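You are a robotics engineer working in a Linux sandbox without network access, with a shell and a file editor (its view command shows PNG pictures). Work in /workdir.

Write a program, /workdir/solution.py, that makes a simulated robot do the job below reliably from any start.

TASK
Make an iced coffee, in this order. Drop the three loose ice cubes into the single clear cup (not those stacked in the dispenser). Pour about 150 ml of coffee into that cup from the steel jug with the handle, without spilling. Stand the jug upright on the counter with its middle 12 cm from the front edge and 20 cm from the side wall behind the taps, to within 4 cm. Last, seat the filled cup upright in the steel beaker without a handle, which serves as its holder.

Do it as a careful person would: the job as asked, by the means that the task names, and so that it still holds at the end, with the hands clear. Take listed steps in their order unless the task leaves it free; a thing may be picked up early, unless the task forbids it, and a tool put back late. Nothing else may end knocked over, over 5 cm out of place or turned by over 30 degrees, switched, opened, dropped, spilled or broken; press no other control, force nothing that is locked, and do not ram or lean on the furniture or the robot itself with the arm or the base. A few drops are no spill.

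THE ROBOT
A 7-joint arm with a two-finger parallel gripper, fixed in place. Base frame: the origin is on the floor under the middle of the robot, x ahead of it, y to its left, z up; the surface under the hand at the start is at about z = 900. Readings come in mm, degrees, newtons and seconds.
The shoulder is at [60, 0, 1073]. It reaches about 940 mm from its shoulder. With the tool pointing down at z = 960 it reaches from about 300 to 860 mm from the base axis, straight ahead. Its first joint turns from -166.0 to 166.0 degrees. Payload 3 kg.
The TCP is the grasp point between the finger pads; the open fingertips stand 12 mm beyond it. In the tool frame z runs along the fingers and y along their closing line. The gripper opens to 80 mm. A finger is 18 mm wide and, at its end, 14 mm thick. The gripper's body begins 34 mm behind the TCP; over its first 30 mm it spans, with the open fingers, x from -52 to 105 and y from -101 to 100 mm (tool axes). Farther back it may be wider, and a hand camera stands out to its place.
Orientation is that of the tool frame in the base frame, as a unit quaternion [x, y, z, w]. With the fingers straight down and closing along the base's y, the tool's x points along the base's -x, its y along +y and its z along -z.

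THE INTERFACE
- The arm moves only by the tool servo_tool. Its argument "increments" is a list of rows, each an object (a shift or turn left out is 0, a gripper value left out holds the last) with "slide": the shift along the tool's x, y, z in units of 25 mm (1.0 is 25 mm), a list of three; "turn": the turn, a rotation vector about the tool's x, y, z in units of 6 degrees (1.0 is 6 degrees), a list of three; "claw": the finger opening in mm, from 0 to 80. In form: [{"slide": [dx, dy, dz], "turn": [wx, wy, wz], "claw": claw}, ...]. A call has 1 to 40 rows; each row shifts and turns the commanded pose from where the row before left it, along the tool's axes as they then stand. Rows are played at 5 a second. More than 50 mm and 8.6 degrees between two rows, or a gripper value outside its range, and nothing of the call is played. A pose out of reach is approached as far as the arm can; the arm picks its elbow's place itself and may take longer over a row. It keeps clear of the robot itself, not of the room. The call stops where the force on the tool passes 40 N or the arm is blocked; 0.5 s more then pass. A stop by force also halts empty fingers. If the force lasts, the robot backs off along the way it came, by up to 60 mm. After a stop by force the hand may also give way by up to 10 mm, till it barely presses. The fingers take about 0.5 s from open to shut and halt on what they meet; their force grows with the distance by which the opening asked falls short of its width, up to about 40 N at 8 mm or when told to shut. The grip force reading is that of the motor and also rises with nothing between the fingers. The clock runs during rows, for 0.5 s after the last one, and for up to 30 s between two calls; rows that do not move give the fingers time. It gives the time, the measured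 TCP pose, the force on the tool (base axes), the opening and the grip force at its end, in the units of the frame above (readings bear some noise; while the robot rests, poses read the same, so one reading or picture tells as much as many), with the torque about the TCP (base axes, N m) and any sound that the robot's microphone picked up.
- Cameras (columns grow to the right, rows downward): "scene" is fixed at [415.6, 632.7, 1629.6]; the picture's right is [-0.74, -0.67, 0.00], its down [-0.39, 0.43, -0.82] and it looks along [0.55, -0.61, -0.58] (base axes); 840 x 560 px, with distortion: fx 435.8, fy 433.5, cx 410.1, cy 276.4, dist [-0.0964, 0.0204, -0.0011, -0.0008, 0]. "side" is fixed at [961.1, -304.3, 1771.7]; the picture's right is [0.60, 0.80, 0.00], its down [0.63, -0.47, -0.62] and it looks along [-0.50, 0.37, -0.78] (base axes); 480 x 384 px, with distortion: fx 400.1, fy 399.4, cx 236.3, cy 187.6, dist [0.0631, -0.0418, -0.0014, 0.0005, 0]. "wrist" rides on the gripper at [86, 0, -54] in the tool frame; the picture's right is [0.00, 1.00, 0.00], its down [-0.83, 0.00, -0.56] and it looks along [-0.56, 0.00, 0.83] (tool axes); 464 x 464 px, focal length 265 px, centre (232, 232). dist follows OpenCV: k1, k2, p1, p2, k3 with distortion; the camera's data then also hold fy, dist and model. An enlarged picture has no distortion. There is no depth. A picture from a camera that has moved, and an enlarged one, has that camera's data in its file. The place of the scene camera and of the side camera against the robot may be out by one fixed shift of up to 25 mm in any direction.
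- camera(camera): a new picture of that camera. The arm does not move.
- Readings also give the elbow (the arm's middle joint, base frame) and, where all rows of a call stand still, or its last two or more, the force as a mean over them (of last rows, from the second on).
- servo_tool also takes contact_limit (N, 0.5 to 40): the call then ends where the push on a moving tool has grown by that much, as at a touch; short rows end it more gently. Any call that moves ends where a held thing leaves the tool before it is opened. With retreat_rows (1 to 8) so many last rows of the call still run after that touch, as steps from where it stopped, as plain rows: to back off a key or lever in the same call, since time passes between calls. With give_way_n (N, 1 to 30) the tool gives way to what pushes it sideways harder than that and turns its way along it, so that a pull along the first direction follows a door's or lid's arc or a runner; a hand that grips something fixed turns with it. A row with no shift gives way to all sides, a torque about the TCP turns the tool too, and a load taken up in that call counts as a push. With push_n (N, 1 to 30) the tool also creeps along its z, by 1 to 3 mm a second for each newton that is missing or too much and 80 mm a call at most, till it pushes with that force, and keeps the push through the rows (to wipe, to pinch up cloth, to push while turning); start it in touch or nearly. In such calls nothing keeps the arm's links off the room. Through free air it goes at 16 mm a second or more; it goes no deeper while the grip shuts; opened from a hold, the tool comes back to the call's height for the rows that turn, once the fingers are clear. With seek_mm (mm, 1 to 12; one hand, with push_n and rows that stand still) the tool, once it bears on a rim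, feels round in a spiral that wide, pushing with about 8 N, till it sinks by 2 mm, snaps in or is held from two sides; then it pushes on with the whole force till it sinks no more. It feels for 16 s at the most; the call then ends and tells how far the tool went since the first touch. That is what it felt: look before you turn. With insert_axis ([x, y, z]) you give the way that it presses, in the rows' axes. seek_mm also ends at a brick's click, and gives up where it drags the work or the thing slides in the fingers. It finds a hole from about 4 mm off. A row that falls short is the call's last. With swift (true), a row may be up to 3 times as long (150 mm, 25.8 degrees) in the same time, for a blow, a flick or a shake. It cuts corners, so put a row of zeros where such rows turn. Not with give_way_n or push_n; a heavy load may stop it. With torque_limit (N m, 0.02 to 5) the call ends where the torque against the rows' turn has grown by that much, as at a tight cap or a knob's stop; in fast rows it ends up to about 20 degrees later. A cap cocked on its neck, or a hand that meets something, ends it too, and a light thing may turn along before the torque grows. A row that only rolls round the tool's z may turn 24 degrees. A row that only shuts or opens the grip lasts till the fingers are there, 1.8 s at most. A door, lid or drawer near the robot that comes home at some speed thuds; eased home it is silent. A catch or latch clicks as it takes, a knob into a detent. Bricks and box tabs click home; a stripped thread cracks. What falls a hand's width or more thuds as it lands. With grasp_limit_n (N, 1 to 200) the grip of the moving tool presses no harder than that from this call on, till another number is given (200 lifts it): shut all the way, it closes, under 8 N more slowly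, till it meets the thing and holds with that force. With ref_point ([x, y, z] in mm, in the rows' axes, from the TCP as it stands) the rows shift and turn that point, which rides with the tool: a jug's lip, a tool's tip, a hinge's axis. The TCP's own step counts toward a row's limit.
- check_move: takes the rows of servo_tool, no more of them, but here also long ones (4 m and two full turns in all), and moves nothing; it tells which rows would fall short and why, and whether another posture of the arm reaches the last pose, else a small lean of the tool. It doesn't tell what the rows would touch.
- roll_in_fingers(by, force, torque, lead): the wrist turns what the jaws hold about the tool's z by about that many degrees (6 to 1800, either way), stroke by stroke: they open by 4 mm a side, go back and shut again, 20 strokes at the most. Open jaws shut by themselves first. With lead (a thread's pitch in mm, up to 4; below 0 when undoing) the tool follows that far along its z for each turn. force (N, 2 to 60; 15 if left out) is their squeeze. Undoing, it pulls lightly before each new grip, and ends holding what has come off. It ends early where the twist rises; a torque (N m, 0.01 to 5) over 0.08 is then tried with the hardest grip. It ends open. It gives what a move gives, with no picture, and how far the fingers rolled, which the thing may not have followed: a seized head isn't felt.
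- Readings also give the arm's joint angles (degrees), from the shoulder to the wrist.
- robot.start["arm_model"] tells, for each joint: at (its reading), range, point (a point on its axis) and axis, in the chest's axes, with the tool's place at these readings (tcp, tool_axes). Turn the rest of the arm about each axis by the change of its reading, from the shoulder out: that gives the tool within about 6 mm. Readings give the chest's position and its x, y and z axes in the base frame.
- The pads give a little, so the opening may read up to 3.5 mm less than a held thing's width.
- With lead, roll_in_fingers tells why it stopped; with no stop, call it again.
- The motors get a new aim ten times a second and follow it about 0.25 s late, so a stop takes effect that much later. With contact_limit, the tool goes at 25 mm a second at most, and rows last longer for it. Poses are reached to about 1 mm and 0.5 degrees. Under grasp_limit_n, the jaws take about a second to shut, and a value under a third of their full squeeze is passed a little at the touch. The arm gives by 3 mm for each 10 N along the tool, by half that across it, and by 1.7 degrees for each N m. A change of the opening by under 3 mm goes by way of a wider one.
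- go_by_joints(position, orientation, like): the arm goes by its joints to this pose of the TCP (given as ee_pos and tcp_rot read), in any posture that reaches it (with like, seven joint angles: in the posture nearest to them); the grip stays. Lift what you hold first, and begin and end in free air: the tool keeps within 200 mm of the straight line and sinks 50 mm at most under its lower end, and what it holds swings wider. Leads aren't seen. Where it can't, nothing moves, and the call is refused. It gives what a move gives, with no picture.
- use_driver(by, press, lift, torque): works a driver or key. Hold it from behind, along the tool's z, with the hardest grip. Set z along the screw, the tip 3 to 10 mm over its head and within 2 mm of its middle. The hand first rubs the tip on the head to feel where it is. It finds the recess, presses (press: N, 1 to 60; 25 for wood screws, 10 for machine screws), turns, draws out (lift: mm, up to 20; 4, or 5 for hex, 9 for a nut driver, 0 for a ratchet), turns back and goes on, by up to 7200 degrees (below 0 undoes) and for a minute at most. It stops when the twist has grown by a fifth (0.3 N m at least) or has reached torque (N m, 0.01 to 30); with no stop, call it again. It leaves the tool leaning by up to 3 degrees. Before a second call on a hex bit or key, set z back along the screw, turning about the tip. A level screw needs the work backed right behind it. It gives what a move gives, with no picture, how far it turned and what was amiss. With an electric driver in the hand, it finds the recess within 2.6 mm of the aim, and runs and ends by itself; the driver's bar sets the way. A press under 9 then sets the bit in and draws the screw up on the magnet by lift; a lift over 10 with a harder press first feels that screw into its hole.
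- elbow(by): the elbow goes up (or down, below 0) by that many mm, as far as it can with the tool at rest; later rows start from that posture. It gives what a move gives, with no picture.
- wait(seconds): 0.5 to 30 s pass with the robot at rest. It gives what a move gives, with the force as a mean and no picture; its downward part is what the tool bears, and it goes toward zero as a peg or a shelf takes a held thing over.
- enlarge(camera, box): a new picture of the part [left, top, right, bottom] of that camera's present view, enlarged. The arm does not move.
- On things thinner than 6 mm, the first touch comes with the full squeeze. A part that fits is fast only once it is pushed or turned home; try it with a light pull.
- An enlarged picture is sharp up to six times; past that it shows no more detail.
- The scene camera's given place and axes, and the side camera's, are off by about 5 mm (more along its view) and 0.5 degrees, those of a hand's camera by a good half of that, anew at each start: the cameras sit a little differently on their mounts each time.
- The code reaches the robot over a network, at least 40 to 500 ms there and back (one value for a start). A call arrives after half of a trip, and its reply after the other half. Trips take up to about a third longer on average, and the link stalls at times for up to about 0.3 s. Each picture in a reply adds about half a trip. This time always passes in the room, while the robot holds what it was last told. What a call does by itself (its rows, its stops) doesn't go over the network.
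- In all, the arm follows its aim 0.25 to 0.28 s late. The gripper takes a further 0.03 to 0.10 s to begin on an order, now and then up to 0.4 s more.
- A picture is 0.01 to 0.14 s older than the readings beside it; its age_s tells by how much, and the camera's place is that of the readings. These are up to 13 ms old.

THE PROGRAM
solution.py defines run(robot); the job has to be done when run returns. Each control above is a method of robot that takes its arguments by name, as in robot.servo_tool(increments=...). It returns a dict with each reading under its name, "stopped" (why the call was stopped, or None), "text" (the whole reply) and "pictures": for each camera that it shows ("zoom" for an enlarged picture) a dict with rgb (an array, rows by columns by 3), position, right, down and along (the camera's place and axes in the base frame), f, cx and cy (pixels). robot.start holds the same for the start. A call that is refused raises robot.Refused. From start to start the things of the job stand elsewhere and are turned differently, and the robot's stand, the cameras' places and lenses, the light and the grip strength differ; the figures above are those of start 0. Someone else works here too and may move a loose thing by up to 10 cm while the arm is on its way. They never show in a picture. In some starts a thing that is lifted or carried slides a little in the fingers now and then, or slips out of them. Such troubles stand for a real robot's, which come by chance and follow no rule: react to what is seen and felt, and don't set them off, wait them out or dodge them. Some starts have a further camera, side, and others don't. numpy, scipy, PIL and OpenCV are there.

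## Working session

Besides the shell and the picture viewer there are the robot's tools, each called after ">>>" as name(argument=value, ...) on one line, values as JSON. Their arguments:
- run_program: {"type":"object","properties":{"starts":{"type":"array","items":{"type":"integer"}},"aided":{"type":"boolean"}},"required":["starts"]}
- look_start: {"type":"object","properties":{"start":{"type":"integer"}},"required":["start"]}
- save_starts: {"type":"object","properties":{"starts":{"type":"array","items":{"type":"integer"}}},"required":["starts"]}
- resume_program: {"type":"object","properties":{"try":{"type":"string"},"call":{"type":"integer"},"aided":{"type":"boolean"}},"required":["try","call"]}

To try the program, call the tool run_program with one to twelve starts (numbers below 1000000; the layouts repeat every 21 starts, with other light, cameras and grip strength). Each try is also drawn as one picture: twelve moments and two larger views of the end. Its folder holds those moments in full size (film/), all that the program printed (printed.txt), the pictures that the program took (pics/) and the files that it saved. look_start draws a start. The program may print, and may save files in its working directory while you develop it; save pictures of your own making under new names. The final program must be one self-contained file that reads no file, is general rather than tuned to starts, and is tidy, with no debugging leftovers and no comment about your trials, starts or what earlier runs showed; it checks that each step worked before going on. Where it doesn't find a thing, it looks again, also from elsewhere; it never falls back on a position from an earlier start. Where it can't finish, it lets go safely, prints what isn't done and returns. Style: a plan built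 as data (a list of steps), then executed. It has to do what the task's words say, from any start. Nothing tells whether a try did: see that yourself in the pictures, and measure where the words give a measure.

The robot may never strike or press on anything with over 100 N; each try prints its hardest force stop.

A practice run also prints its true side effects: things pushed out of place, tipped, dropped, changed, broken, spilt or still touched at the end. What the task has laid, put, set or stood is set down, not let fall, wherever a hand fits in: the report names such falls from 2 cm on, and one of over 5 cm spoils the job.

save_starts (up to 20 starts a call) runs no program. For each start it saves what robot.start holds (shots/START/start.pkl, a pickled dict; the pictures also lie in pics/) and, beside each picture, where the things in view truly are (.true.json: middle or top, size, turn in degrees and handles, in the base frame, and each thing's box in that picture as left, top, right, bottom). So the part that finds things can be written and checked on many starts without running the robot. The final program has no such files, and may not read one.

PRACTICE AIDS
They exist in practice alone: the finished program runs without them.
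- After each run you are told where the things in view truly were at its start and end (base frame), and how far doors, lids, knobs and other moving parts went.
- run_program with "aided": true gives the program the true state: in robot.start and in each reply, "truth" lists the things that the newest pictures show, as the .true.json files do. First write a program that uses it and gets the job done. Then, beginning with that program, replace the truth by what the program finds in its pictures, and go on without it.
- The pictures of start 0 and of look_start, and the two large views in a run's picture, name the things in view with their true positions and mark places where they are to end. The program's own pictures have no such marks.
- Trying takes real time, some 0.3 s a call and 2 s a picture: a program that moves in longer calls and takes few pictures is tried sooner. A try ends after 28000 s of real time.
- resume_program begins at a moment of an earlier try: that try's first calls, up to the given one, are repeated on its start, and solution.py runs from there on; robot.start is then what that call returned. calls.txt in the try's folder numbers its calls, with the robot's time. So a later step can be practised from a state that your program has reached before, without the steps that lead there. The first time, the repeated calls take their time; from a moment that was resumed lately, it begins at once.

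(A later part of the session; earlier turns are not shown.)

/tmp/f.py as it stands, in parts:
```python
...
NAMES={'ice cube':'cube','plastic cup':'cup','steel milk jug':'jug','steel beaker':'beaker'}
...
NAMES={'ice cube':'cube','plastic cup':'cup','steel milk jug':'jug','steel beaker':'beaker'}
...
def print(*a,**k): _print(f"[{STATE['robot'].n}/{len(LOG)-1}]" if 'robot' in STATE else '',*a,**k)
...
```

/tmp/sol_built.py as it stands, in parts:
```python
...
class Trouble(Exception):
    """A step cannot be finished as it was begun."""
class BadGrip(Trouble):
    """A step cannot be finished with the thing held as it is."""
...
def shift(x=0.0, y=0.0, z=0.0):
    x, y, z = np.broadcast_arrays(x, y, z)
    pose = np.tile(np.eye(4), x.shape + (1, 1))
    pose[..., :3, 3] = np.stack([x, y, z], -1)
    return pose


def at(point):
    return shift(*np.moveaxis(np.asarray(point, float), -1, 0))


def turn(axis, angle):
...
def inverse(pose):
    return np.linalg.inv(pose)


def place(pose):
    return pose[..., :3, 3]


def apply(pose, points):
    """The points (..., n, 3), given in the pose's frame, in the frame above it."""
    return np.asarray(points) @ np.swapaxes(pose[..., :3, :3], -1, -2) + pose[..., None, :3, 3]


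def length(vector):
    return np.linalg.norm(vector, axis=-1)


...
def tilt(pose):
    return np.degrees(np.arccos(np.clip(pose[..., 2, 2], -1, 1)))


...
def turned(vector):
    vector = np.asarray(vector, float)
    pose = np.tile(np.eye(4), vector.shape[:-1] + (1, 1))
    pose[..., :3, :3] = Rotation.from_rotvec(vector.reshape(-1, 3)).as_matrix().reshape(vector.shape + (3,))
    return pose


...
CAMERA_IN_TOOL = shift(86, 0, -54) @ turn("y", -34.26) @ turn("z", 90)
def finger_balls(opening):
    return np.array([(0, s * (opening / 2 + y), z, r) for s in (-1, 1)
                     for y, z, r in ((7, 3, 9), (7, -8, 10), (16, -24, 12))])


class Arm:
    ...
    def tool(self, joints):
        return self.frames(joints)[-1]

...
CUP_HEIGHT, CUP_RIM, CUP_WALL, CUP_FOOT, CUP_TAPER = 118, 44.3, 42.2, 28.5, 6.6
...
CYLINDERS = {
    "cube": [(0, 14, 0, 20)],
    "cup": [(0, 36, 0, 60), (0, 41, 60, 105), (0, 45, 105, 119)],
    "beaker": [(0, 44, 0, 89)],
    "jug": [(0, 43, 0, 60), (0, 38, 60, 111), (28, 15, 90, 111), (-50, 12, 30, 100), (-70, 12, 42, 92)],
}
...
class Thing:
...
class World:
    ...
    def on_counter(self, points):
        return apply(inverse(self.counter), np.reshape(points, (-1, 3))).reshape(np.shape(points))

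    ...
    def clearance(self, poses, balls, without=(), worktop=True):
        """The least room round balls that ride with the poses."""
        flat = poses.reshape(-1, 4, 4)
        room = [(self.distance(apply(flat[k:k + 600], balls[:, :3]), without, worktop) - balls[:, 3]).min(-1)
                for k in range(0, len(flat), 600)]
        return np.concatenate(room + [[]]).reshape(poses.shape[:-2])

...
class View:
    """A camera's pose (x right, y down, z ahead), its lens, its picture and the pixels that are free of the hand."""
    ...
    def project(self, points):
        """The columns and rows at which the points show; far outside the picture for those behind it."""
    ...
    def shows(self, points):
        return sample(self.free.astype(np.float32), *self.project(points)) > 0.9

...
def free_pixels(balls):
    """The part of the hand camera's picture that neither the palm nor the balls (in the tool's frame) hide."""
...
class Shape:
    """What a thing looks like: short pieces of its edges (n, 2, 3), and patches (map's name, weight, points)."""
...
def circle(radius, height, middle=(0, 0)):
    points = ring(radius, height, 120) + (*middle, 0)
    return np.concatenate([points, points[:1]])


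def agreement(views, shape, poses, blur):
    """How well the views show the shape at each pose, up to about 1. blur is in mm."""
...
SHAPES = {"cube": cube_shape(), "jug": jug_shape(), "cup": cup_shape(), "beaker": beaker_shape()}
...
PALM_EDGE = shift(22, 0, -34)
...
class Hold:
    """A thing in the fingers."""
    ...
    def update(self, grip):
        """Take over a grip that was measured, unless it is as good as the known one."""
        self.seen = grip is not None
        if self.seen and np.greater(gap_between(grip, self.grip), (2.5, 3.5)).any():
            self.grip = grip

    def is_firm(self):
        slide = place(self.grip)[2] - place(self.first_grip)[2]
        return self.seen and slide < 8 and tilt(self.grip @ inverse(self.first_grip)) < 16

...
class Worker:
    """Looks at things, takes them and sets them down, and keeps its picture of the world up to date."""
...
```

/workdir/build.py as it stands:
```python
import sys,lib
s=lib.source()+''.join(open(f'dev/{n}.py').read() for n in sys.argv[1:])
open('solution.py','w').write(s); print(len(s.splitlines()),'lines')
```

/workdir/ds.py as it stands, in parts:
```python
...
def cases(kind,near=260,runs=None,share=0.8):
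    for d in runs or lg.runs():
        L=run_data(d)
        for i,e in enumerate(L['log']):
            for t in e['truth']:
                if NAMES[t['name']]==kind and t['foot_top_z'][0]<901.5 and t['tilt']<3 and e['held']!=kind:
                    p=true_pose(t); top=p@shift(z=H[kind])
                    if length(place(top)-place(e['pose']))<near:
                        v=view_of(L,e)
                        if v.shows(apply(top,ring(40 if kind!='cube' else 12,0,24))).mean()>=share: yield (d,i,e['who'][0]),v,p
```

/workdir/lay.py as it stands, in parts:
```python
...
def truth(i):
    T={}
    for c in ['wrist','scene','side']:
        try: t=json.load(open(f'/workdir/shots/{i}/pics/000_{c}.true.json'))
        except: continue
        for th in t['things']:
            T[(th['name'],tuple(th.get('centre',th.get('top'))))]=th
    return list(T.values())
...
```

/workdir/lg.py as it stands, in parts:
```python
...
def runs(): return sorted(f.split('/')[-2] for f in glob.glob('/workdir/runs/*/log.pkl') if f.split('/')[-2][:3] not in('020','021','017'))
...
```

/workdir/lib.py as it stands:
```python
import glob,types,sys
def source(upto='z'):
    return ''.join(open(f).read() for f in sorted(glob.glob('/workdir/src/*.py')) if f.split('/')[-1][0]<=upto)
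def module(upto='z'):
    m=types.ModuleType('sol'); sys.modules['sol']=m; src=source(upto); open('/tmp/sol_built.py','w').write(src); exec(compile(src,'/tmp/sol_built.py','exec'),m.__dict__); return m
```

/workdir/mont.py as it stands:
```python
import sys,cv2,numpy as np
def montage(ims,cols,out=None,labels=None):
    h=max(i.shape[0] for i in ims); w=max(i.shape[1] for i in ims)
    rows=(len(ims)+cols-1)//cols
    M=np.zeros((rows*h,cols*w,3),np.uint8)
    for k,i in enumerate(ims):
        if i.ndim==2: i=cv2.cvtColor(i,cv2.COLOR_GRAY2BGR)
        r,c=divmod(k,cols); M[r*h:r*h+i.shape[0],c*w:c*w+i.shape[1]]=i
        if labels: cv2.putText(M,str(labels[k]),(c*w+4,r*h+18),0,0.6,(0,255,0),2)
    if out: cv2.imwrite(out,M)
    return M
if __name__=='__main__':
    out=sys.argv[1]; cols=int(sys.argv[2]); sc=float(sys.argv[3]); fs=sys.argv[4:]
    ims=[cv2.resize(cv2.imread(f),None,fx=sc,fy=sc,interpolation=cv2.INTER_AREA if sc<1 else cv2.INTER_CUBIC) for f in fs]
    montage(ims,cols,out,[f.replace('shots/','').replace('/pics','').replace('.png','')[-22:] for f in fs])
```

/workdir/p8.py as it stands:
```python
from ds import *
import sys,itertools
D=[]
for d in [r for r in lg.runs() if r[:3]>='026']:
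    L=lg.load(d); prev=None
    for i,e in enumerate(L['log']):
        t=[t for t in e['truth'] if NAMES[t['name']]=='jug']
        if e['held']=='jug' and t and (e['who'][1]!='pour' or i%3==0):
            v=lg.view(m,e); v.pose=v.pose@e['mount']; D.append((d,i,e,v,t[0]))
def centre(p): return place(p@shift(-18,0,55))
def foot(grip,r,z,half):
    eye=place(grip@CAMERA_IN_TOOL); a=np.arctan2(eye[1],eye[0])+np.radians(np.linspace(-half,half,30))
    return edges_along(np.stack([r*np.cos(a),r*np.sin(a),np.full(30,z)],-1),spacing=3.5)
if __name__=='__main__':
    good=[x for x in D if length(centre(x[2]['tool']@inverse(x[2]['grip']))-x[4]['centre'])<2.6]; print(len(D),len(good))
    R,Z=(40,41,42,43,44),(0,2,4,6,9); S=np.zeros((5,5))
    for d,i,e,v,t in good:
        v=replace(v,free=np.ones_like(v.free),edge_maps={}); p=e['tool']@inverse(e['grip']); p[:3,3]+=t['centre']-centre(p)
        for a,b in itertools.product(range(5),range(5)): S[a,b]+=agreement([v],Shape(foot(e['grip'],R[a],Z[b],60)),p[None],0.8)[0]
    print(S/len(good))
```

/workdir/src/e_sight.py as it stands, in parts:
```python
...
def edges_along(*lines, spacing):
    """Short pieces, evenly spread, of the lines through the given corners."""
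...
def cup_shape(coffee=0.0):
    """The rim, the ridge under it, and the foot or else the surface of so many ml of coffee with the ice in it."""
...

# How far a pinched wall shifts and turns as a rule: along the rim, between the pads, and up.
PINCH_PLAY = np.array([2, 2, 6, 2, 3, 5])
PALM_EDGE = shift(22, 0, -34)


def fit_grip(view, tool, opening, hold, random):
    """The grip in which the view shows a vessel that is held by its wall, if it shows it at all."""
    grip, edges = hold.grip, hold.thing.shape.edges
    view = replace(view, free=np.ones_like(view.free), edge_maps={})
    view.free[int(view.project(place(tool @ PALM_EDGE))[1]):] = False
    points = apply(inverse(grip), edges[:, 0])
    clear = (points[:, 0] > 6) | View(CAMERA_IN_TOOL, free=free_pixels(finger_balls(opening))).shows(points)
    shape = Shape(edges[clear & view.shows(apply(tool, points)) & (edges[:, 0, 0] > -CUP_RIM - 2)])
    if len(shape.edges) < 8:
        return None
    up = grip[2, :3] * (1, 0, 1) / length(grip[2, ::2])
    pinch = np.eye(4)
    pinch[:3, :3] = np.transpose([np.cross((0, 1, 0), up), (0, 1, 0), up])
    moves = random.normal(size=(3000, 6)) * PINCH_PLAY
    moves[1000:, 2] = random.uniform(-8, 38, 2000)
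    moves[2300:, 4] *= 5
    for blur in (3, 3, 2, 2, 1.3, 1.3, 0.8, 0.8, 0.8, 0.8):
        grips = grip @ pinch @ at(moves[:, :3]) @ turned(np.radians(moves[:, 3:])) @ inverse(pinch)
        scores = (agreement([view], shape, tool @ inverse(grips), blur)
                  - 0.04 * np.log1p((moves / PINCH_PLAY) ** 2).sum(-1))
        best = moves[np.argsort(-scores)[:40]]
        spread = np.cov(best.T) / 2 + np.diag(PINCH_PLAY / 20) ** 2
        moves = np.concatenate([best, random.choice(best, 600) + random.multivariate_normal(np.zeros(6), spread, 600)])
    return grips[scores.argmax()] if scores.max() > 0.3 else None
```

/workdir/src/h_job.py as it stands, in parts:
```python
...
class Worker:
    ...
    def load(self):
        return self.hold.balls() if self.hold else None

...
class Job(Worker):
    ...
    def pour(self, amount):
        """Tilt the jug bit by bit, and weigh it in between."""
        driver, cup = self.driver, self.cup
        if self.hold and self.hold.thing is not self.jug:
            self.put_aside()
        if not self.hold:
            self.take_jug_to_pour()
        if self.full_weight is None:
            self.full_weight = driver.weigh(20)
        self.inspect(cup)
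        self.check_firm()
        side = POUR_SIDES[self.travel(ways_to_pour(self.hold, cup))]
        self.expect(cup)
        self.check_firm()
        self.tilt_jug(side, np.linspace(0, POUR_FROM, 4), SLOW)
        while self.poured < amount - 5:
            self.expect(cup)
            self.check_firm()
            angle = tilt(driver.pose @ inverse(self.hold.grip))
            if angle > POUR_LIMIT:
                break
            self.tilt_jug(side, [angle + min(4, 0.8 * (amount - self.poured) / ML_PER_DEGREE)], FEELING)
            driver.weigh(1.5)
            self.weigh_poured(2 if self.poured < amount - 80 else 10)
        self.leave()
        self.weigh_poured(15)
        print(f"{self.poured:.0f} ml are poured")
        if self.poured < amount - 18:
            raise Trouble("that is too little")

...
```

```bash
cd /workdir && cat > p9.py <<'E'
from p8 import *
def fit(view,tool,opening,grip,random,use,play,pen):
    edges=SHAPES['jug'].edges
    view=replace(view,free=np.ones_like(view.free),edge_maps={}); view.free[int(view.project(place(tool@PALM_EDGE))[1]):]=False
    edges=edges[edges[:,0,0]>-CUP_RIM-2]
    if use: edges=np.concatenate([edges,foot(grip,43.7,2,use)])
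    points=apply(inverse(grip),edges[:,0])
    clear=(points[:,0]>6)|View(CAMERA_IN_TOOL,free=free_pixels(finger_balls(opening))).shows(points)
    shape=Shape(edges[clear&view.shows(apply(tool,points))])
    up=grip[2,:3]*(1,0,1)/length(grip[2,::2]); pinch=np.eye(4); pinch[:3,:3]=np.transpose([np.cross((0,1,0),up),(0,1,0),up])
    play=np.array(play); moves=random.normal(size=(3000,6))*play; moves[1000:,2]=random.uniform(-8,38,2000); moves[2300:,4]*=15/play[4]
    for blur in (3,3,2,2,1.3,1.3,.8,.8,.8,.8):
        grips=grip@pinch@at(moves[:,:3])@turned(np.radians(moves[:,3:]))@inverse(pinch)
        scores=agreement([view],shape,tool@inverse(grips),blur)-pen*np.log1p((moves/play)**2).sum(-1)
        best=moves[np.argsort(-scores)[:40]]; spread=np.cov(best.T)/2+np.diag(play/20)**2
        moves=np.concatenate([best,random.choice(best,600)+random.multivariate_normal(np.zeros(6),spread,600)])
    return grips[scores.argmax()],scores.max()
if __name__=='__main__':
  for use,play,pen in eval(sys.argv[1]):
    rng=np.random.default_rng(0); E=[];bad=[]
    for d,i,e,v,t in D:
        g,s=fit(v,e['tool'],e['opening'],e['first'],rng,use,play,pen); p=e['tool']@inverse(g)
        E.append((length(centre(p)-t['centre']),abs(tilt(p)-t['tilt']),s))
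        if E[-1][0]>7 or s<.35: bad.append(f"{d[1:3]}_{d[9:]}:{i} {E[-1][0]:.0f}/{E[-1][1]:.0f}/{s:.2f}")
    E=np.array(E); print(use,play,pen,'mean',E.mean(0),'p90',np.percentile(E,90,0),'max',E.max(0),bad,flush=True)
E
OMP_NUM_THREADS=1 python3 p9.py "[(0,(2,2,6,2,3,5),.04),(55,(2,2,6,2,3,5),.04)]" & OMP_NUM_THREADS=1 python3 p9.py "[(55,(2,2,6,2,5,5),.04),(55,(2,2,6,2,5,5),.025)]"; wait
```

```text
0 (2, 2, 6, 2, 3, 5) 0.04 mean [3.06 1.46 0.71] p90 [5.23 3.44 0.78] max [16.17 28.03  0.86] ['28_6:36 8/4/0.71', '28_6:39 7/5/0.75', '28_6:45 7/1/0.76', '28_6:46 12/28/0.69', '29_16:36 9/8/0.77', '29_16:39 9/7/0.73', '29_16:42 10/7/0.78', '29_16:45 15/9/0.71', '29_16:48 16/10/0.78', '29_16:50 15/8/0.75', '29_16:51 16/10/0.63', '29_19:48 7/5/0.63']
55 (2, 2, 6, 2, 5, 5) 0.04 mean [2.38 0.77 0.58] p90 [3.54 1.04 0.71] max [34.97 21.85  0.8 ] ['26_1:35 21/12/0.40', '26_1:36 35/13/0.44', '26_1:43 25/22/0.49', '26_9:35 8/2/0.80', '29_17:42 1/0/0.29', '29_17:59 1/1/0.32']
55 (2, 2, 6, 2, 3, 5) 0.04 mean [2.29 0.78 0.58] p90 [3.2  1.07 0.71] max [37.17 21.68  0.79] ['26_1:35 21/12/0.36', '26_1:36 37/13/0.40', '26_1:43 25/22/0.45', '26_9:35 8/2/0.79', '29_17:42 1/0/0.29', '29_17:59 0/1/0.31']
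55 (2, 2, 6, 2, 5, 5) 0.025 mean [2.44 0.9  0.6 ] p90 [3.89 1.17 0.73] max [22.6  20.    0.82] ['26_1:35 21/11/0.49', '26_1:36 20/13/0.54', '26_1:41 22/20/0.49', '26_1:43 23/20/0.55', '26_9:35 7/3/0.82', '28_8:45 8/2/0.59', '29_17:42 1/1/0.34', '29_17:59 1/0/0.33']
```

```bash
cd /workdir && cat > p10.py <<'E'
from p9 import *
import mont
ims=[];lab=[];rng=np.random.default_rng(0)
for d,i,e,v,t in D:
    if f"{d[1:3]}_{d[9:]}:{i}" in sys.argv[1:]:
        im=lg.bgr(e)
        for use,col in ((0,(255,0,0)),(55,(0,255,0))):
            g,s=fit(v,e['tool'],e['opening'],e['first'],rng,use,(2,2,6,2,4,5),.04)
            for x,y in zip(*v.project(apply(e['tool']@inverse(g),np.concatenate([SHAPES['jug'].edges,foot(e['first'],43.7,2,55)])[:,0]))): cv2.circle(im,(int(x),int(y)),1,col,-1)
        ims.append(im); lab.append(f"{d[4:]}:{i} t{t['tilt']}"); print(lab[-1],place(e['first']@CAMERA_IN_TOOL),place(e['first']))
mont.montage(ims,3,'v/s.png',lab)
E
python3 p10.py 26_1:35 26_1:36 26_1:43 29_17:42 29_17:59 28_6:46
```

```text
start1:35 t4 [ 26.08  47.74 182.62] [-18.55  30.2   93.1 ]
start1:36 t3 [ 26.08  47.74 182.62] [-18.55  30.2   93.1 ]
start1:43 t1 [ 30.06  48.42 182.2 ] [-15.13  31.75  92.8 ]
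start6:46 t3 [ 49.86  64.56 154.1 ] [-17.87  31.19  86.2 ]
start17:42 t1 [ 57.46  70.81 137.2 ] [-18.96  31.1   83.4 ]
start17:59 t2 [ 57.53  69.87 137.32] [-19.06  30.37  83.6 ]
```

View /workdir/v/s.png

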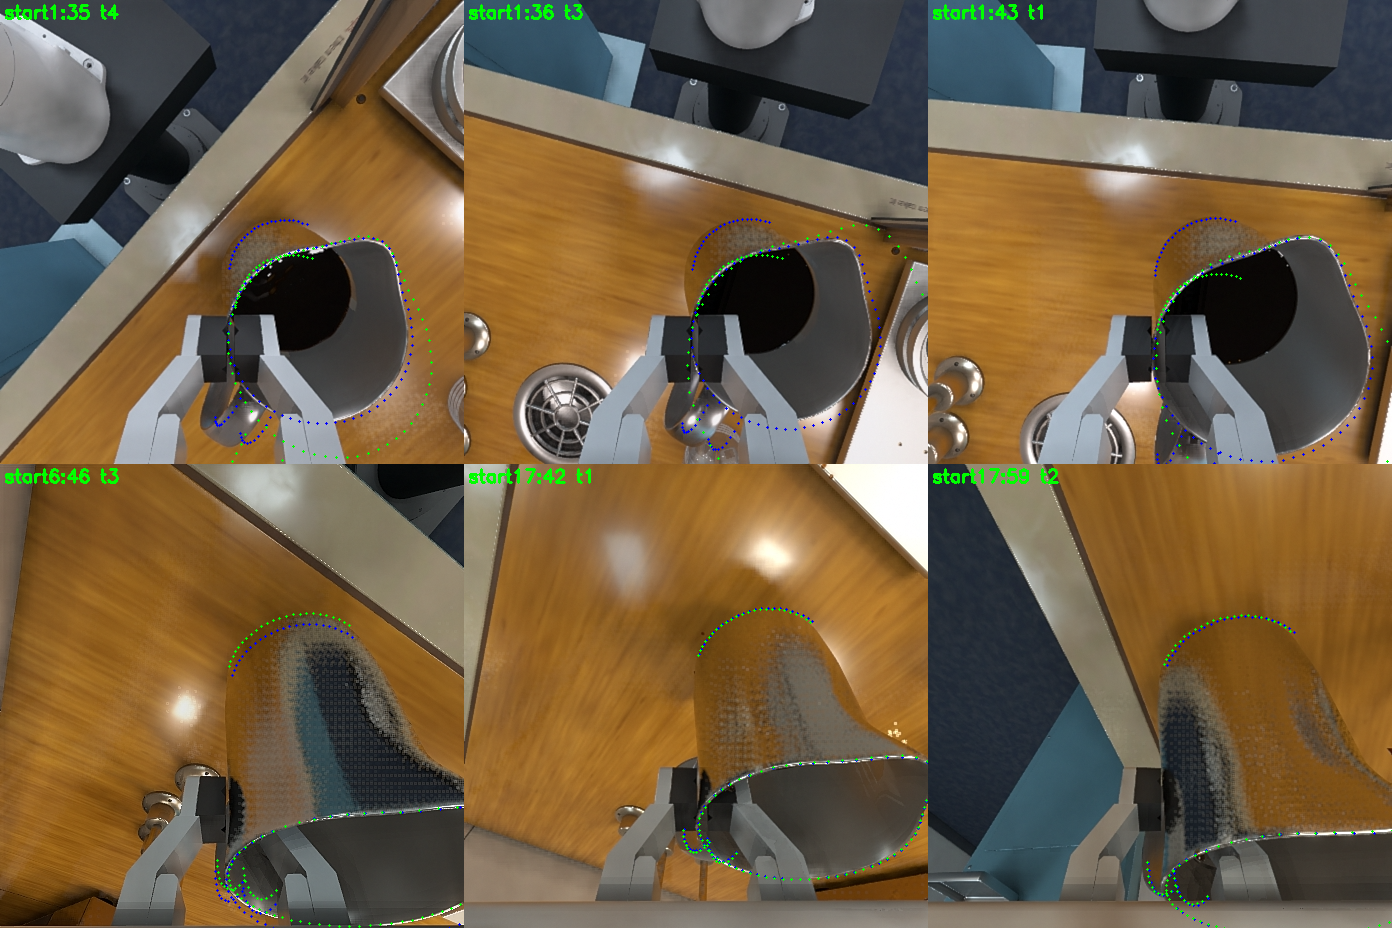

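```bash
cd /workdir && python3 - <<'E'
s=open('p9.py').read()
s=s.replace("    if use: edges=np.concatenate([edges,foot(grip,43.7,2,use)])\n","    base=Shape(foot(grip,43.7,2,55))\n")
s=s.replace("scores=agreement([view],shape,tool@inverse(grips),blur)-","scores=agreement([view],shape,tool@inverse(grips),blur)+use*agreement([view],base,tool@inverse(grips),blur)-")
open('p9.py','w').write(s)
E
OMP_NUM_THREADS=1 python3 p9.py "[(.25,(2,2,6,2,4,5),.04),(.4,(2,2,6,2,4,5),.04),(.6,(2,2,6,2,4,5),.04)]" & OMP_NUM_THREADS=1 python3 p9.py "[(.25,(2,2,6,2,3,5),.06),(.4,(2,2,6,2,3,5),.06),(.6,(2,2,6,2,3,5),.06)]"; wait
```

```text
0.25 (2, 2, 6, 2, 3, 5) 0.06 mean [2.19 0.76 0.8 ] p90 [3.3  1.1  0.91] max [16.32 10.83  0.98] ['28_6:33 8/2/0.81', '28_6:45 8/2/0.74', '29_16:45 15/9/0.71', '29_16:48 16/10/0.76', '29_16:50 15/8/0.74', '29_16:51 14/11/0.60']
0.25 (2, 2, 6, 2, 4, 5) 0.04 mean [1.81 0.51 0.83] p90 [2.87 0.93 0.92] max [4.87 1.84 0.98] []
0.4 (2, 2, 6, 2, 4, 5) 0.04 mean [1.79 0.5  0.91] p90 [2.76 0.98 1.01] max [5.45 1.87 1.1 ] []
0.4 (2, 2, 6, 2, 3, 5) 0.06 mean [1.93 0.62 0.88] p90 [2.75 0.98 1.  ] max [16.38 10.48  1.09] ['28_6:33 8/2/0.81', '28_6:45 8/2/0.74', '29_16:45 15/9/0.71', '29_16:48 16/10/0.76']
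0.6 (2, 2, 6, 2, 4, 5) 0.04 mean [2.06 0.68 1.01] p90 [2.85 0.98 1.15] max [25.38 22.16  1.25] ['26_1:36 20/12/0.84', '26_1:43 25/22/0.87']
0.6 (2, 2, 6, 2, 3, 5) 0.06 mean [1.76 0.48 0.98] p90 [2.81 0.95 1.14] max [8.06 1.96 1.25] ['28_6:45 8/2/0.74']
```

```bash
cd /workdir && python3 - <<'E'
p='src/e_sight.py'; s=open(p).read()
old=s[s.index("# How far a pinched wall"):]
new='''# How far a pinched wall shifts and turns as a rule: along the rim, between the pads, and up.
PINCH_PLAY = np.array([2, 2, 6, 2, 4, 5])
PALM_EDGE = shift(22, 0, -34)
JUG_BASE = edges_along(circle(43.7, 2), spacing=3.5)


def fit_grip(view, tool, opening, hold, random):
    """The grip in which the view shows a vessel that is held by its wall, if it shows it at all.

    The rim tells how far it has slid. The jug's foot shows only faintly, but tells best how far it has swung.
    """
    grip, edges = hold.grip, hold.thing.shape.edges
    view = replace(view, free=np.ones_like(view.free), edge_maps={})
    view.free[int(view.project(place(tool @ PALM_EDGE))[1]):] = False
    points = apply(inverse(grip), edges[:, 0])
    clear = (points[:, 0] > 6) | View(CAMERA_IN_TOOL, free=free_pixels(finger_balls(opening))).shows(points)
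    parts = [(1, Shape(edges[clear & view.shows(apply(tool, points)) & (edges[:, 0, 0] > -CUP_RIM - 2)]))]
    if len(parts[0][1].edges) < 8:
        return None
    if hold.thing.kind == "jug":
        eye = place(grip @ CAMERA_IN_TOOL)[:2]
        parts.append((0.35, Shape(JUG_BASE[JUG_BASE[:, 0, :2] @ eye > 25 * length(eye)])))
    up = grip[2, :3] * (1, 0, 1) / length(grip[2, ::2])
    pinch = np.eye(4)
    pinch[:3, :3] = np.transpose([np.cross((0, 1, 0), up), (0, 1, 0), up])
    moves = random.normal(size=(3000, 6)) * PINCH_PLAY
    moves[1000:, 2] = random.uniform(-8, 38, 2000)
    moves[2300:, 4] *= 4
    for blur in (3, 3, 2, 2, 1.3, 1.3, 0.8, 0.8, 0.8, 0.8):
        grips = grip @ pinch @ at(moves[:, :3]) @ turned(np.radians(moves[:, 3:])) @ inverse(pinch)
        scores = (sum(weight * agreement([view], shape, tool @ inverse(grips), blur) for weight, shape in parts)
                  - 0.04 * np.log1p((moves / PINCH_PLAY) ** 2).sum(-1))
        best = moves[np.argsort(-scores)[:40]]
        spread = np.cov(best.T) / 2 + np.diag(PINCH_PLAY / 20) ** 2
        moves = np.concatenate([best, random.choice(best, 600) + random.multivariate_normal(np.zeros(6), spread, 600)])
    return grips[scores.argmax()] if scores.max() > 0.3 else None
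'''
s=s.replace(old,new); open(p,'w').write(s)
p='src/h_job.py'; s=open(p).read()
s=s.replace('raise Trouble("that is too little")','raise BadGrip("that is too little")'); open(p,'w').write(s)
E
cat > p11.py <<'E'
# chained in-hand tracking on logged pictures, as the program would do it
from ds import *
import sys
rng=np.random.default_rng(0)
for d in [r for r in lg.runs() if r[:3] in sys.argv[1:]]:
    L=lg.load(d); h=None; E=[]; ev=[]
    for i,e in enumerate(L['log']):
        if e['held'] not in('jug','cup'): h=None; continue
        v=lg.view(m,e); v.pose=v.pose@e['mount']; k=e['held']
        h=h or Hold(Thing(k,SHAPES[k] if k=='jug' else cup_shape(e['poured'])),e['first'])
        h.update(fit_grip(v,e['tool'],e['opening'],h,rng))
        t=[t for t in e['truth'] if NAMES[t['name']]==k]
        if not h.is_firm(): ev.append(f'{i}:loose')
        if t:
            p=e['tool']@inverse(h.grip); c=place(p@(shift(-18,0,55) if k=='jug' else shift(0,0,59))); E.append((length(t[0]['centre']-c),abs(tilt(p)-t[0]['tilt'])))
            if E[-1][0]>6.5 or E[-1][1]>4.5: ev.append(f'{i}:{k} {E[-1][0]:.0f}/{E[-1][1]:.0f}')
    print(d,np.max(E,0).round(1),ev,flush=True)
E
OMP_NUM_THREADS=1 python3 p11.py 027 028 & OMP_NUM_THREADS=1 python3 p11.py 029; wait; grep -il "moved\|isn't where\|no longer" runs/*/printed.txt | head -20; python3 - <<'E'
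from ds import *
from lay import truth
for d in lg.runs():
    L=lg.load(d); T=truth(int(d.split('start')[1])); out=set()
    for i,e in enumerate(L['log']):
        for t in e['truth']:
            if t['foot_top_z'][0]<901.5 and not any(x['held']==NAMES[t['name']] and NAMES[t['name']]!='cube' for x in L['log'][:i+1]):
                g=min(length(np.subtract(t['centre'],u['centre'])) for u in T if u['name']==t['name'])
                if g>15 and not any(o[0]==t['name'] for o in out): out.add((t['name'],round(g),i))
    if out: print(d,out)
E
```

```text
027_start1 [2.3 1.6] []
029_start12 [4.2 1.8] []
027_start2 [3.8 1.9] []
029_start15 [3.2 0.9] []
029_start16 [2.1 1.3] []
027_start5 [4.  2.4] []
029_start17 [3.6 2.5] ['41:loose', '42:loose']
027_start9 [4.3 2.9] []
028_start10 [3.9 2.8] []
029_start18 [3.  1.9] []
028_start11 [2.7 2.1] []
029_start19 [3.8 2.9] []
028_start13 [1.8 1.2] []
029_start20 [3.7 2. ] []
028_start4 [5.3 2.8] []
028_start6 [3.8 3.2] []
028_start8 [5.5 1.9] []
runs/026_start5/printed.txt
runs/028_start8/printed.txt
019_start0 {('plastic cup', 53, 21)}
019_start1 {('plastic cup', 306, 21)}
019_start12 {('steel milk jug', 110, 21), ('steel beaker', 47, 25), ('plastic cup', 16, 29)}
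019_start14 {('ice cube', 50, 16)}
019_start17 {('steel beaker', 52, 25), ('plastic cup', 152, 21)}
019_start9 {('steel milk jug', 59, 21)}
025_start1 {('plastic cup', 252, 28)}
025_start12 {('plastic cup', 175, 28)}
025_start7 {('plastic cup', 160, 28)}
025_start9 {('plastic cup', 39, 30)}
```

```bash
cd /workdir && cat > dev/faults.py <<'E'

# ======== dev only: the belief about a thing is displaced just before the arm sets off to it
_rng=np.random.default_rng(); _seen={}
_travel=Worker.travel
def displace(self,thing):
    w=self.world
    for _ in range(200):
        a=_rng.uniform(0,2*np.pi); r=_rng.uniform(25,100); p=shift(r*np.cos(a),r*np.sin(a))@thing.pose@turn('z',_rng.uniform(-30,30))
        B=np.array([(x,0,20,rr) for x,rr,_,_ in CYLINDERS[thing.kind]]); u=w.on_counter(place(p))
        if w.clearance(p[None],B,(thing,),worktop=False)[0]>25 and u[0]>90 and np.hypot(*p[:2,3])<max(np.hypot(*thing.pose[:2,3]),800):
            print('   FAULT',thing.kind,round(r)); thing.pose=p; return
_inspect=Worker.inspect
def inspect(self,thing):
    who=sys._getframe(1).f_code.co_name; key=(who,thing.kind,self.hold is None)
    first=key not in _seen; _seen[key]=1; mode=_rng.integers(3) if first and who!='jug_is_at_goal' and place(thing.pose)[2]<905 else -1
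    if mode==0: displace(self,thing)
    _inspect(self,thing)
    if mode==1: displace(self,thing)
Worker.inspect=inspect
E
python3 build.py log faults
```

```text
1564 lines
```

>>> run_program(starts=[0,3,7,14], aided=true)

```text
start 0: the program ran to its end; ended at 537 s after 227 calls; force stops 0; side effects: none; picture: runs/030_start0/film.png
truly, at the start (base frame, mm): ice cube middle [441.0, -262.0, 909.0], turned 87.0 degrees; plastic cup middle [589.0, 3.0, 959.0], turned 107.0 degrees; ice cube middle [469.0, -312.0, 909.0], turned 47.0 degrees; ice cube middle [427.0, -156.0, 909.0], turned -98.0 degrees; steel milk jug middle [378.0, -7.0, 955.0], turned 142.0 degrees; right counter corner top [410.0, -130.0, 900.0], turned -90.0 degrees; steel beaker middle [757.0, 245.0, 944.0], turned 81.0 degrees
truly, at the end (base frame, mm): ice cube middle [736.0, 249.0, 983.0], turned 167.0 degrees; plastic cup middle [756.0, 246.0, 982.0], turned -123.0 degrees; ice cube middle [758.0, 233.0, 983.0], turned 179.0 degrees; ice cube middle [767.0, 260.0, 982.0], turned -37.0 degrees; steel milk jug middle [369.0, -232.0, 955.0], turned 110.0 degrees; right counter corner top [410.0, -130.0, 900.0], turned -90.0 degrees; steel beaker middle [756.0, 246.0, 944.0], turned 83.0 degrees
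truly, parts that move: right pick-up tray slides from 0 (shut) to 135 (open) mm: 0 at the start, 0 to 0 on the way, 0 at the end; stop key slides from 0 (shut) to 2 (open) mm: -0 at the start, -0 to -0 on the way, -0 at the end; hot water key slides from 0 (shut) to 2 (open) mm: -0 at the start, -0 to -0 on the way, -0 at the end; americano key slides from 0 (shut) to 2 (open) mm: -0 at the start, -0 to -0 on the way, -0 at the end; rinse key slides from 0 (shut) to 2 (open) mm: -0 at the start, -0 to -0 on the way, -0 at the end; lungo key slides from 0 (shut) to 2 (open) mm: -0 at the start, -0 to -0 on the way, -0 at the end; double key slides from 0 (shut) to 2 (open) mm: -0 at the start, -0 to -0 on the way, -0 at the end; espresso key slides from 0 (shut) to 2 (open) mm: -0 at the start, -0 to -0 on the way, -0 at the end
[21/9] done: find the counter
[21/9] done: find the things
[21/9]    FAULT cube 54
[47/20]    FAULT cup 61
[64/28] done: drop ice cube 1 into the cup
[83/35] done: drop ice cube 2 into the cup
[102/42] done: drop ice cube 3 into the cup
[102/42]    FAULT jug 36
[115/47]    FAULT cup 67
[171/63] 154 ml are poured
[171/63] done: pour the coffee
[181/66] done: stand the jug at its place
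[181/66]    FAULT beaker 94
[191/71]    FAULT cup 48
[211/80]    FAULT beaker 31
[213/81] seat the cup in the beaker: the beaker is no longer where it was
[225/85] done: seat the cup in the beaker
[227/86] done: see that the jug is still at its place
[227/86] cpu 48 pictures 87

start 3: the program ran to its end; ended at 635 s after 272 calls; force stops 0; side effects: none; picture: runs/030_start3/film.png
truly, at the start (base frame, mm): ice cube middle [385.0, 213.0, 909.0], turned -174.0 degrees; plastic cup middle [428.0, 642.0, 959.0], turned 139.0 degrees; ice cube middle [559.0, 156.0, 909.0], turned 38.0 degrees; ice cube middle [521.0, 84.0, 909.0], turned 163.0 degrees; steel milk jug middle [365.0, 376.0, 955.0], turned 100.0 degrees; right counter corner top [417.0, 304.0, 900.0], turned -45.0 degrees; steel beaker middle [490.0, 753.0, 944.0], turned -169.0 degrees; soda menu tile middle [453.0, -311.0, 1224.0], slid to -0.0 (shut 0.0, open 2.0)
truly, at the end (base frame, mm): ice cube middle [495.0, 769.0, 984.0], turned -32.0 degrees; plastic cup middle [490.0, 753.0, 988.0], turned 120.0 degrees; ice cube middle [479.0, 747.0, 984.0], turned -15.0 degrees; ice cube middle [505.0, 745.0, 983.0], turned 111.0 degrees; steel milk jug middle [475.0, 204.0, 955.0], turned 29.0 degrees; right counter corner top [417.0, 304.0, 900.0], turned -45.0 degrees; steel beaker middle [490.0, 754.0, 944.0], turned -169.0 degrees
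truly, parts that move: soda menu tile slides from 0 (shut) to 2 (open) mm: -0 at the start, -0 to -0 on the way, -0 at the end; right pick-up tray slides from 0 (shut) to 135 (open) mm: 0 at the start, 0 to 0 on the way, 0 at the end; stop key slides from 0 (shut) to 2 (open) mm: -0 at the start, -0 to -0 on the way, -0 at the end; americano key slides from 0 (shut) to 2 (open) mm: -0 at the start, -0 to -0 on the way, -0 at the end; hot water key slides from 0 (shut) to 2 (open) mm: -0 at the start, -0 to -0 on the way, -0 at the end; lungo key slides from 0 (shut) to 2 (open) mm: -0 at the start, -0 to -0 on the way, -0 at the end; rinse key slides from 0 (shut) to 2 (open) mm: -0 at the start, -0 to -0 on the way, -0 at the end; double key slides from 0 (shut) to 2 (open) mm: -0 at the start, -0 to -0 on the way, -0 at the end
[21/9] done: find the counter
[21/9] done: find the things
[21/9]    FAULT cube 64
[41/17]    FAULT cup 89
[58/25] done: drop ice cube 1 into the cup
[78/32] done: drop ice cube 2 into the cup
[105/43] done: drop ice cube 3 into the cup
[107/44]    FAULT jug 85
[109/45] pour the coffee: the jug is no longer where it was
[130/54]    FAULT cup 44
[130/54] pour the coffee: no clear way leads there
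[138/56]    FAULT cup 59
[216/79] 149 ml are poured
[216/79] done: pour the coffee
[226/82] done: stand the jug at its place
[228/83]    FAULT beaker 81
[230/84] seat the cup in the beaker: the beaker doesn't show at its place
[250/93]    FAULT beaker 67
[252/94] seat the cup in the beaker: the beaker is no longer where it was
[270/101] done: seat the cup in the beaker
[272/102] done: see that the jug is still at its place
[272/102] cpu 55 pictures 103

start 7: the program ran to its end; ended at 576 s after 250 calls; force stops 0; side effects: none; picture: runs/030_start7/film.png
truly, at the start (base frame, mm): ice cube middle [539.0, 510.0, 909.0], turned 5.0 degrees; plastic cup middle [232.0, 766.0, 959.0], turned -15.0 degrees; ice cube middle [423.0, 500.0, 909.0], turned 8.0 degrees; ice cube middle [342.0, 592.0, 909.0], turned -61.0 degrees; steel milk jug middle [217.0, 449.0, 955.0], turned -1.0 degrees; right counter corner top [330.0, 510.0, 900.0], turned 0.0 degrees; steel beaker middle [75.0, 696.0, 944.0], turned -115.0 degrees; iced latte menu tile middle [790.0, 100.0, 1265.0], slid to -0.0 (shut 0.0, open 2.0); soda menu tile middle [790.0, 100.0, 1224.0], slid to -0.0 (shut 0.0, open 2.0)
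truly, at the end (base frame, mm): ice cube middle [62.0, 695.0, 979.0], turned 140.0 degrees; plastic cup middle [77.0, 693.0, 982.0], turned 89.0 degrees; ice cube middle [79.0, 677.0, 980.0], turned 133.0 degrees; ice cube middle [95.0, 695.0, 978.0], turned 135.0 degrees; steel milk jug middle [442.0, 463.0, 955.0], turned -56.0 degrees; right counter corner top [330.0, 510.0, 900.0], turned 0.0 degrees; steel beaker middle [77.0, 693.0, 944.0], turned -116.0 degrees
truly, parts that move: iced latte menu tile slides from 0 (shut) to 2 (open) mm: -0 at the start, -0 to -0 on the way, -0 at the end; soda menu tile slides from 0 (shut) to 2 (open) mm: -0 at the start, -0 to -0 on the way, -0 at the end; right pick-up tray slides from 0 (shut) to 135 (open) mm: 0 at the start, 0 to 0 on the way, 0 at the end; americano key slides from 0 (shut) to 2 (open) mm: -0 at the start, -0 to -0 on the way, -0 at the end; hot water key slides from 0 (shut) to 2 (open) mm: -0 at the start, -0 to -0 on the way, -0 at the end; lungo key slides from 0 (shut) to 2 (open) mm: -0 at the start, -0 to -0 on the way, -0 at the end; rinse key slides from 0 (shut) to 2 (open) mm: -0 at the start, -0 to -0 on the way, -0 at the end; double key slides from 0 (shut) to 2 (open) mm: -0 at the start, -0 to -0 on the way, -0 at the end
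[21/9] done: find the counter
[21/9] done: find the things
[21/9]    FAULT cube 64
[41/17]    FAULT cup 57
[43/18] drop ice cube 1 into the cup: the cup is no longer where it was
[60/26] done: drop ice cube 1 into the cup
[79/33] done: drop ice cube 2 into the cup
[98/40] done: drop ice cube 3 into the cup
[100/41]    FAULT jug 33
[100/41]    FAULT cup 43
[126/51] pour the coffee: the jug doesn't show at its place
[145/59] pour the coffee: the jug doesn't sit in the fingers as it should
[205/75] 146 ml are poured
[205/75] done: pour the coffee
[214/78] done: stand the jug at its place
[214/78]    FAULT beaker 45
[218/80]    FAULT cup 57
[236/88]    FAULT beaker 33
[248/92] done: seat the cup in the beaker
[250/93] done: see that the jug is still at its place
[250/93] cpu 48 pictures 94

start 14: the program ran to its end; ended at 553 s after 221 calls; force stops 0; side effects: spilled 72 ml or g; something was spilt; picture: runs/030_start14/film.png
truly, at the start (base frame, mm): ice cube middle [488.0, -200.0, 909.0], turned 153.0 degrees; plastic cup middle [610.0, 250.0, 959.0], turned 86.0 degrees; ice cube middle [450.0, -136.0, 909.0], turned 90.0 degrees; ice cube middle [336.0, -185.0, 909.0], turned -24.0 degrees; steel milk jug middle [392.0, 93.0, 955.0], turned 32.0 degrees; right counter corner top [410.0, -30.0, 900.0], turned -90.0 degrees; steel beaker middle [810.0, -24.0, 944.0], turned -81.0 degrees
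truly, at the end (base frame, mm): ice cube middle [826.0, -27.0, 967.0], turned 137.0 degrees; plastic cup middle [813.0, -23.0, 989.0], turned 160.0 degrees; ice cube middle [804.0, -11.0, 967.0], turned 89.0 degrees; ice cube middle [802.0, -38.0, 966.0], turned 56.0 degrees; steel milk jug middle [379.0, -139.0, 955.0], turned 2.0 degrees; right counter corner top [410.0, -30.0, 900.0], turned -90.0 degrees; steel beaker middle [813.0, -23.0, 944.0], turned -81.0 degrees
truly, parts that move: right pick-up tray slides from 0 (shut) to 135 (open) mm: 0 at the start, 0 to 0 on the way, 0 at the end; stop key slides from 0 (shut) to 2 (open) mm: -0 at the start, -0 to -0 on the way, -0 at the end; hot water key slides from 0 (shut) to 2 (open) mm: -0 at the start, -0 to -0 on the way, -0 at the end; americano key slides from 0 (shut) to 2 (open) mm: -0 at the start, -0 to -0 on the way, -0 at the end; rinse key slides from 0 (shut) to 2 (open) mm: -0 at the start, -0 to -0 on the way, -0 at the end; middle pick-up tray slides from 0 (shut) to 135 (open) mm: 0 at the start, 0 to 0 on the way, 0 at the end; double key slides from 0 (shut) to 2 (open) mm: -0 at the start, -0 to -0 on the way, -0 at the end; lungo key slides from 0 (shut) to 2 (open) mm: -0 at the start, -0 to -0 on the way, -0 at the end
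[21/9] done: find the counter
[21/9] done: find the things
[33/13]    FAULT cup 25
[35/14] drop ice cube 1 into the cup: the cup is no longer where it was
[46/19] done: drop ice cube 1 into the cup
[54/22] drop ice cube 2 into the cup: the cube is no longer where it was
[73/29] done: drop ice cube 2 into the cup
[92/36] done: drop ice cube 3 into the cup
[92/36]    FAULT jug 58
[113/45]    FAULT cup 51
[158/56] 148 ml are poured
[158/56] done: pour the coffee
[168/59] done: stand the jug at its place
[170/60]    FAULT beaker 63
[170/60]    FAULT cup 78
[198/73]    FAULT beaker 67
[201/74] seat the cup in the beaker: the beaker is no longer where it was
[219/81] done: seat the cup in the beaker
[221/82] done: see that the jug is still at its place
[221/82] cpu 42 pictures 83
```

```bash
cd /workdir; python3 d1.py 030_start14 44 52 | cut -c1-170; python3 d1.py 030_start14 72 80 | cut -c1-170; python3 d1.py 030_start7 87 93 | cut -c1-170; cat > d3.py <<'E'
from ds import *
import sys,mont
ims=[];lab=[]
for a in sys.argv[3:]:
    d,i=a.split(':'); L=lg.load(d); e=L['log'][int(i)]; v=lg.view(m,e); v.pose=v.pose@e['mount']; z=float(sys.argv[1]); im=lg.bgr(e); im[~v.free]=im[~v.free]*0.7; im=cv2.resize(im,None,fx=z,fy=z)
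    for k,p in e['things']:
        if k==sys.argv[2]:
            for x,y in zip(*v.project(apply(p,SHAPES[k].edges[:,0]))): cv2.circle(im,(int(x*z),int(y*z)),1,(0,0,255),-1)
    ims.append(im); lab.append(a[4:])
mont.montage(ims,3 if z>=1 else 4,'v/s.png',lab)
E
python3 d3.py 0.75 cup 030_start14:{45,46,47,48} 029_start12:{44,45} 029_start15:{35,36} 029_start18:{44,45} 029_start20:{35,36}
```

```text
44 110 take/take_jug_to_pour HOLD jug seen1 depth24 sw0 op4.7 ml0 err[-1  1  1] tilt1/1 | 
45 113 look_at/inspect HOLD jug seen1 depth23 sw4 op4.7 ml0 err[1 0 2] tilt0/0 | cup* s0.61 d3 e3.3
46 115 expect/pour HOLD jug seen1 depth23 sw4 op4.7 ml0 err[1 0 1] tilt0/0 | 
47 117 expect/pour HOLD jug seen1 depth23 sw4 op4.7 ml0 err[2 0 2] tilt38/38 | 
48 121 expect/pour HOLD jug seen1 depth23 sw4 op4.7 ml2 err[2 1 1] tilt41/42 | 
49 125 expect/pour HOLD jug seen1 depth23 sw4 op4.7 ml-2 err[2 1 2] tilt46/46 | 
50 129 expect/pour HOLD jug seen1 depth23 sw4 op4.7 ml4 err[2 0 1] tilt50/49 | 
51 133 expect/pour HOLD jug seen1 depth23 sw4 op4.7 ml-11 err[1 0 2] tilt54/54 | 
52 137 expect/pour HOLD jug seen1 depth23 sw4 op4.7 ml27 err[1 1 2] tilt58/58 | 
72 196 look_at/find_again HOLD cup seen1 depth28 sw0 op2.9 ml148 err[ 0 -2 -1] tilt0/2 | 
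73 198 look_at/inspect HOLD cup seen1 depth28 sw0 op2.9 ml148 err[ 0 -2  1] tilt0/1 | beaker* s0.82 d1 e1.9
74 201 expect/seat_cup HOLD cup seen1 depth28 sw0 op2.9 ml148 err[-1 -2  0] tilt0/1 | beaker* s-0.34 d10 e58.0
75 203 look_at/inspect HOLD cup seen1 depth28 sw0 op2.9 ml148 err[ 0 -2  0] tilt0/1 | beaker* s-0.11 d34 e57.7
76 205 look_at/find_again HOLD cup seen1 depth28 sw0 op2.9 ml148 err[ 0 -2  0] tilt0/2 | 
77 207 look_at/find_again HOLD cup seen1 depth28 sw0 op2.9 ml148 err[ 0 -2  0] tilt0/1 | 
78 209 look_at/find_again HOLD cup seen1 depth28 sw0 op2.9 ml148 err[-1 -2  0] tilt0/2 | 
79 211 look_at/inspect HOLD cup seen0 depth28 sw0 op2.9 ml148 err[-1 -3  0] tilt0/1 | beaker* s0.82 d1 e2.1
80 213 expect/seat_cup HOLD cup seen1 depth28 sw0 op2.9 ml148 err[ 0 -2 -1] tilt0/1 | beaker* s0.79 d2 e0.7
87 233 expect/take  | cup* s0.53 d1 e0.5
88 236 take/seat_cup HOLD cup seen1 depth26 sw0 op1.9 ml146 err[-1  3 -1] tilt1/2 | 
89 238 look_at/inspect HOLD cup seen1 depth22 sw5 op1.9 ml146 err[1 2 4] tilt2/1 | beaker* s0.77 d31 e1.5
90 240 look_at/inspect HOLD cup seen1 depth25 sw2 op1.9 ml146 err[0 2 1] tilt1/1 | beaker* s0.84 d1 e0.5
91 242 expect/seat_cup HOLD cup seen1 depth25 sw2 op1.9 ml146 err[1 2 1] tilt0/1 | beaker* s0.74 d1 e0.9
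92 248 look_at/inspect  | cup* s0.92 d2 e1.4
93 250 look_at/inspect  | jug* s1.07 d1 e1.1/-0
```

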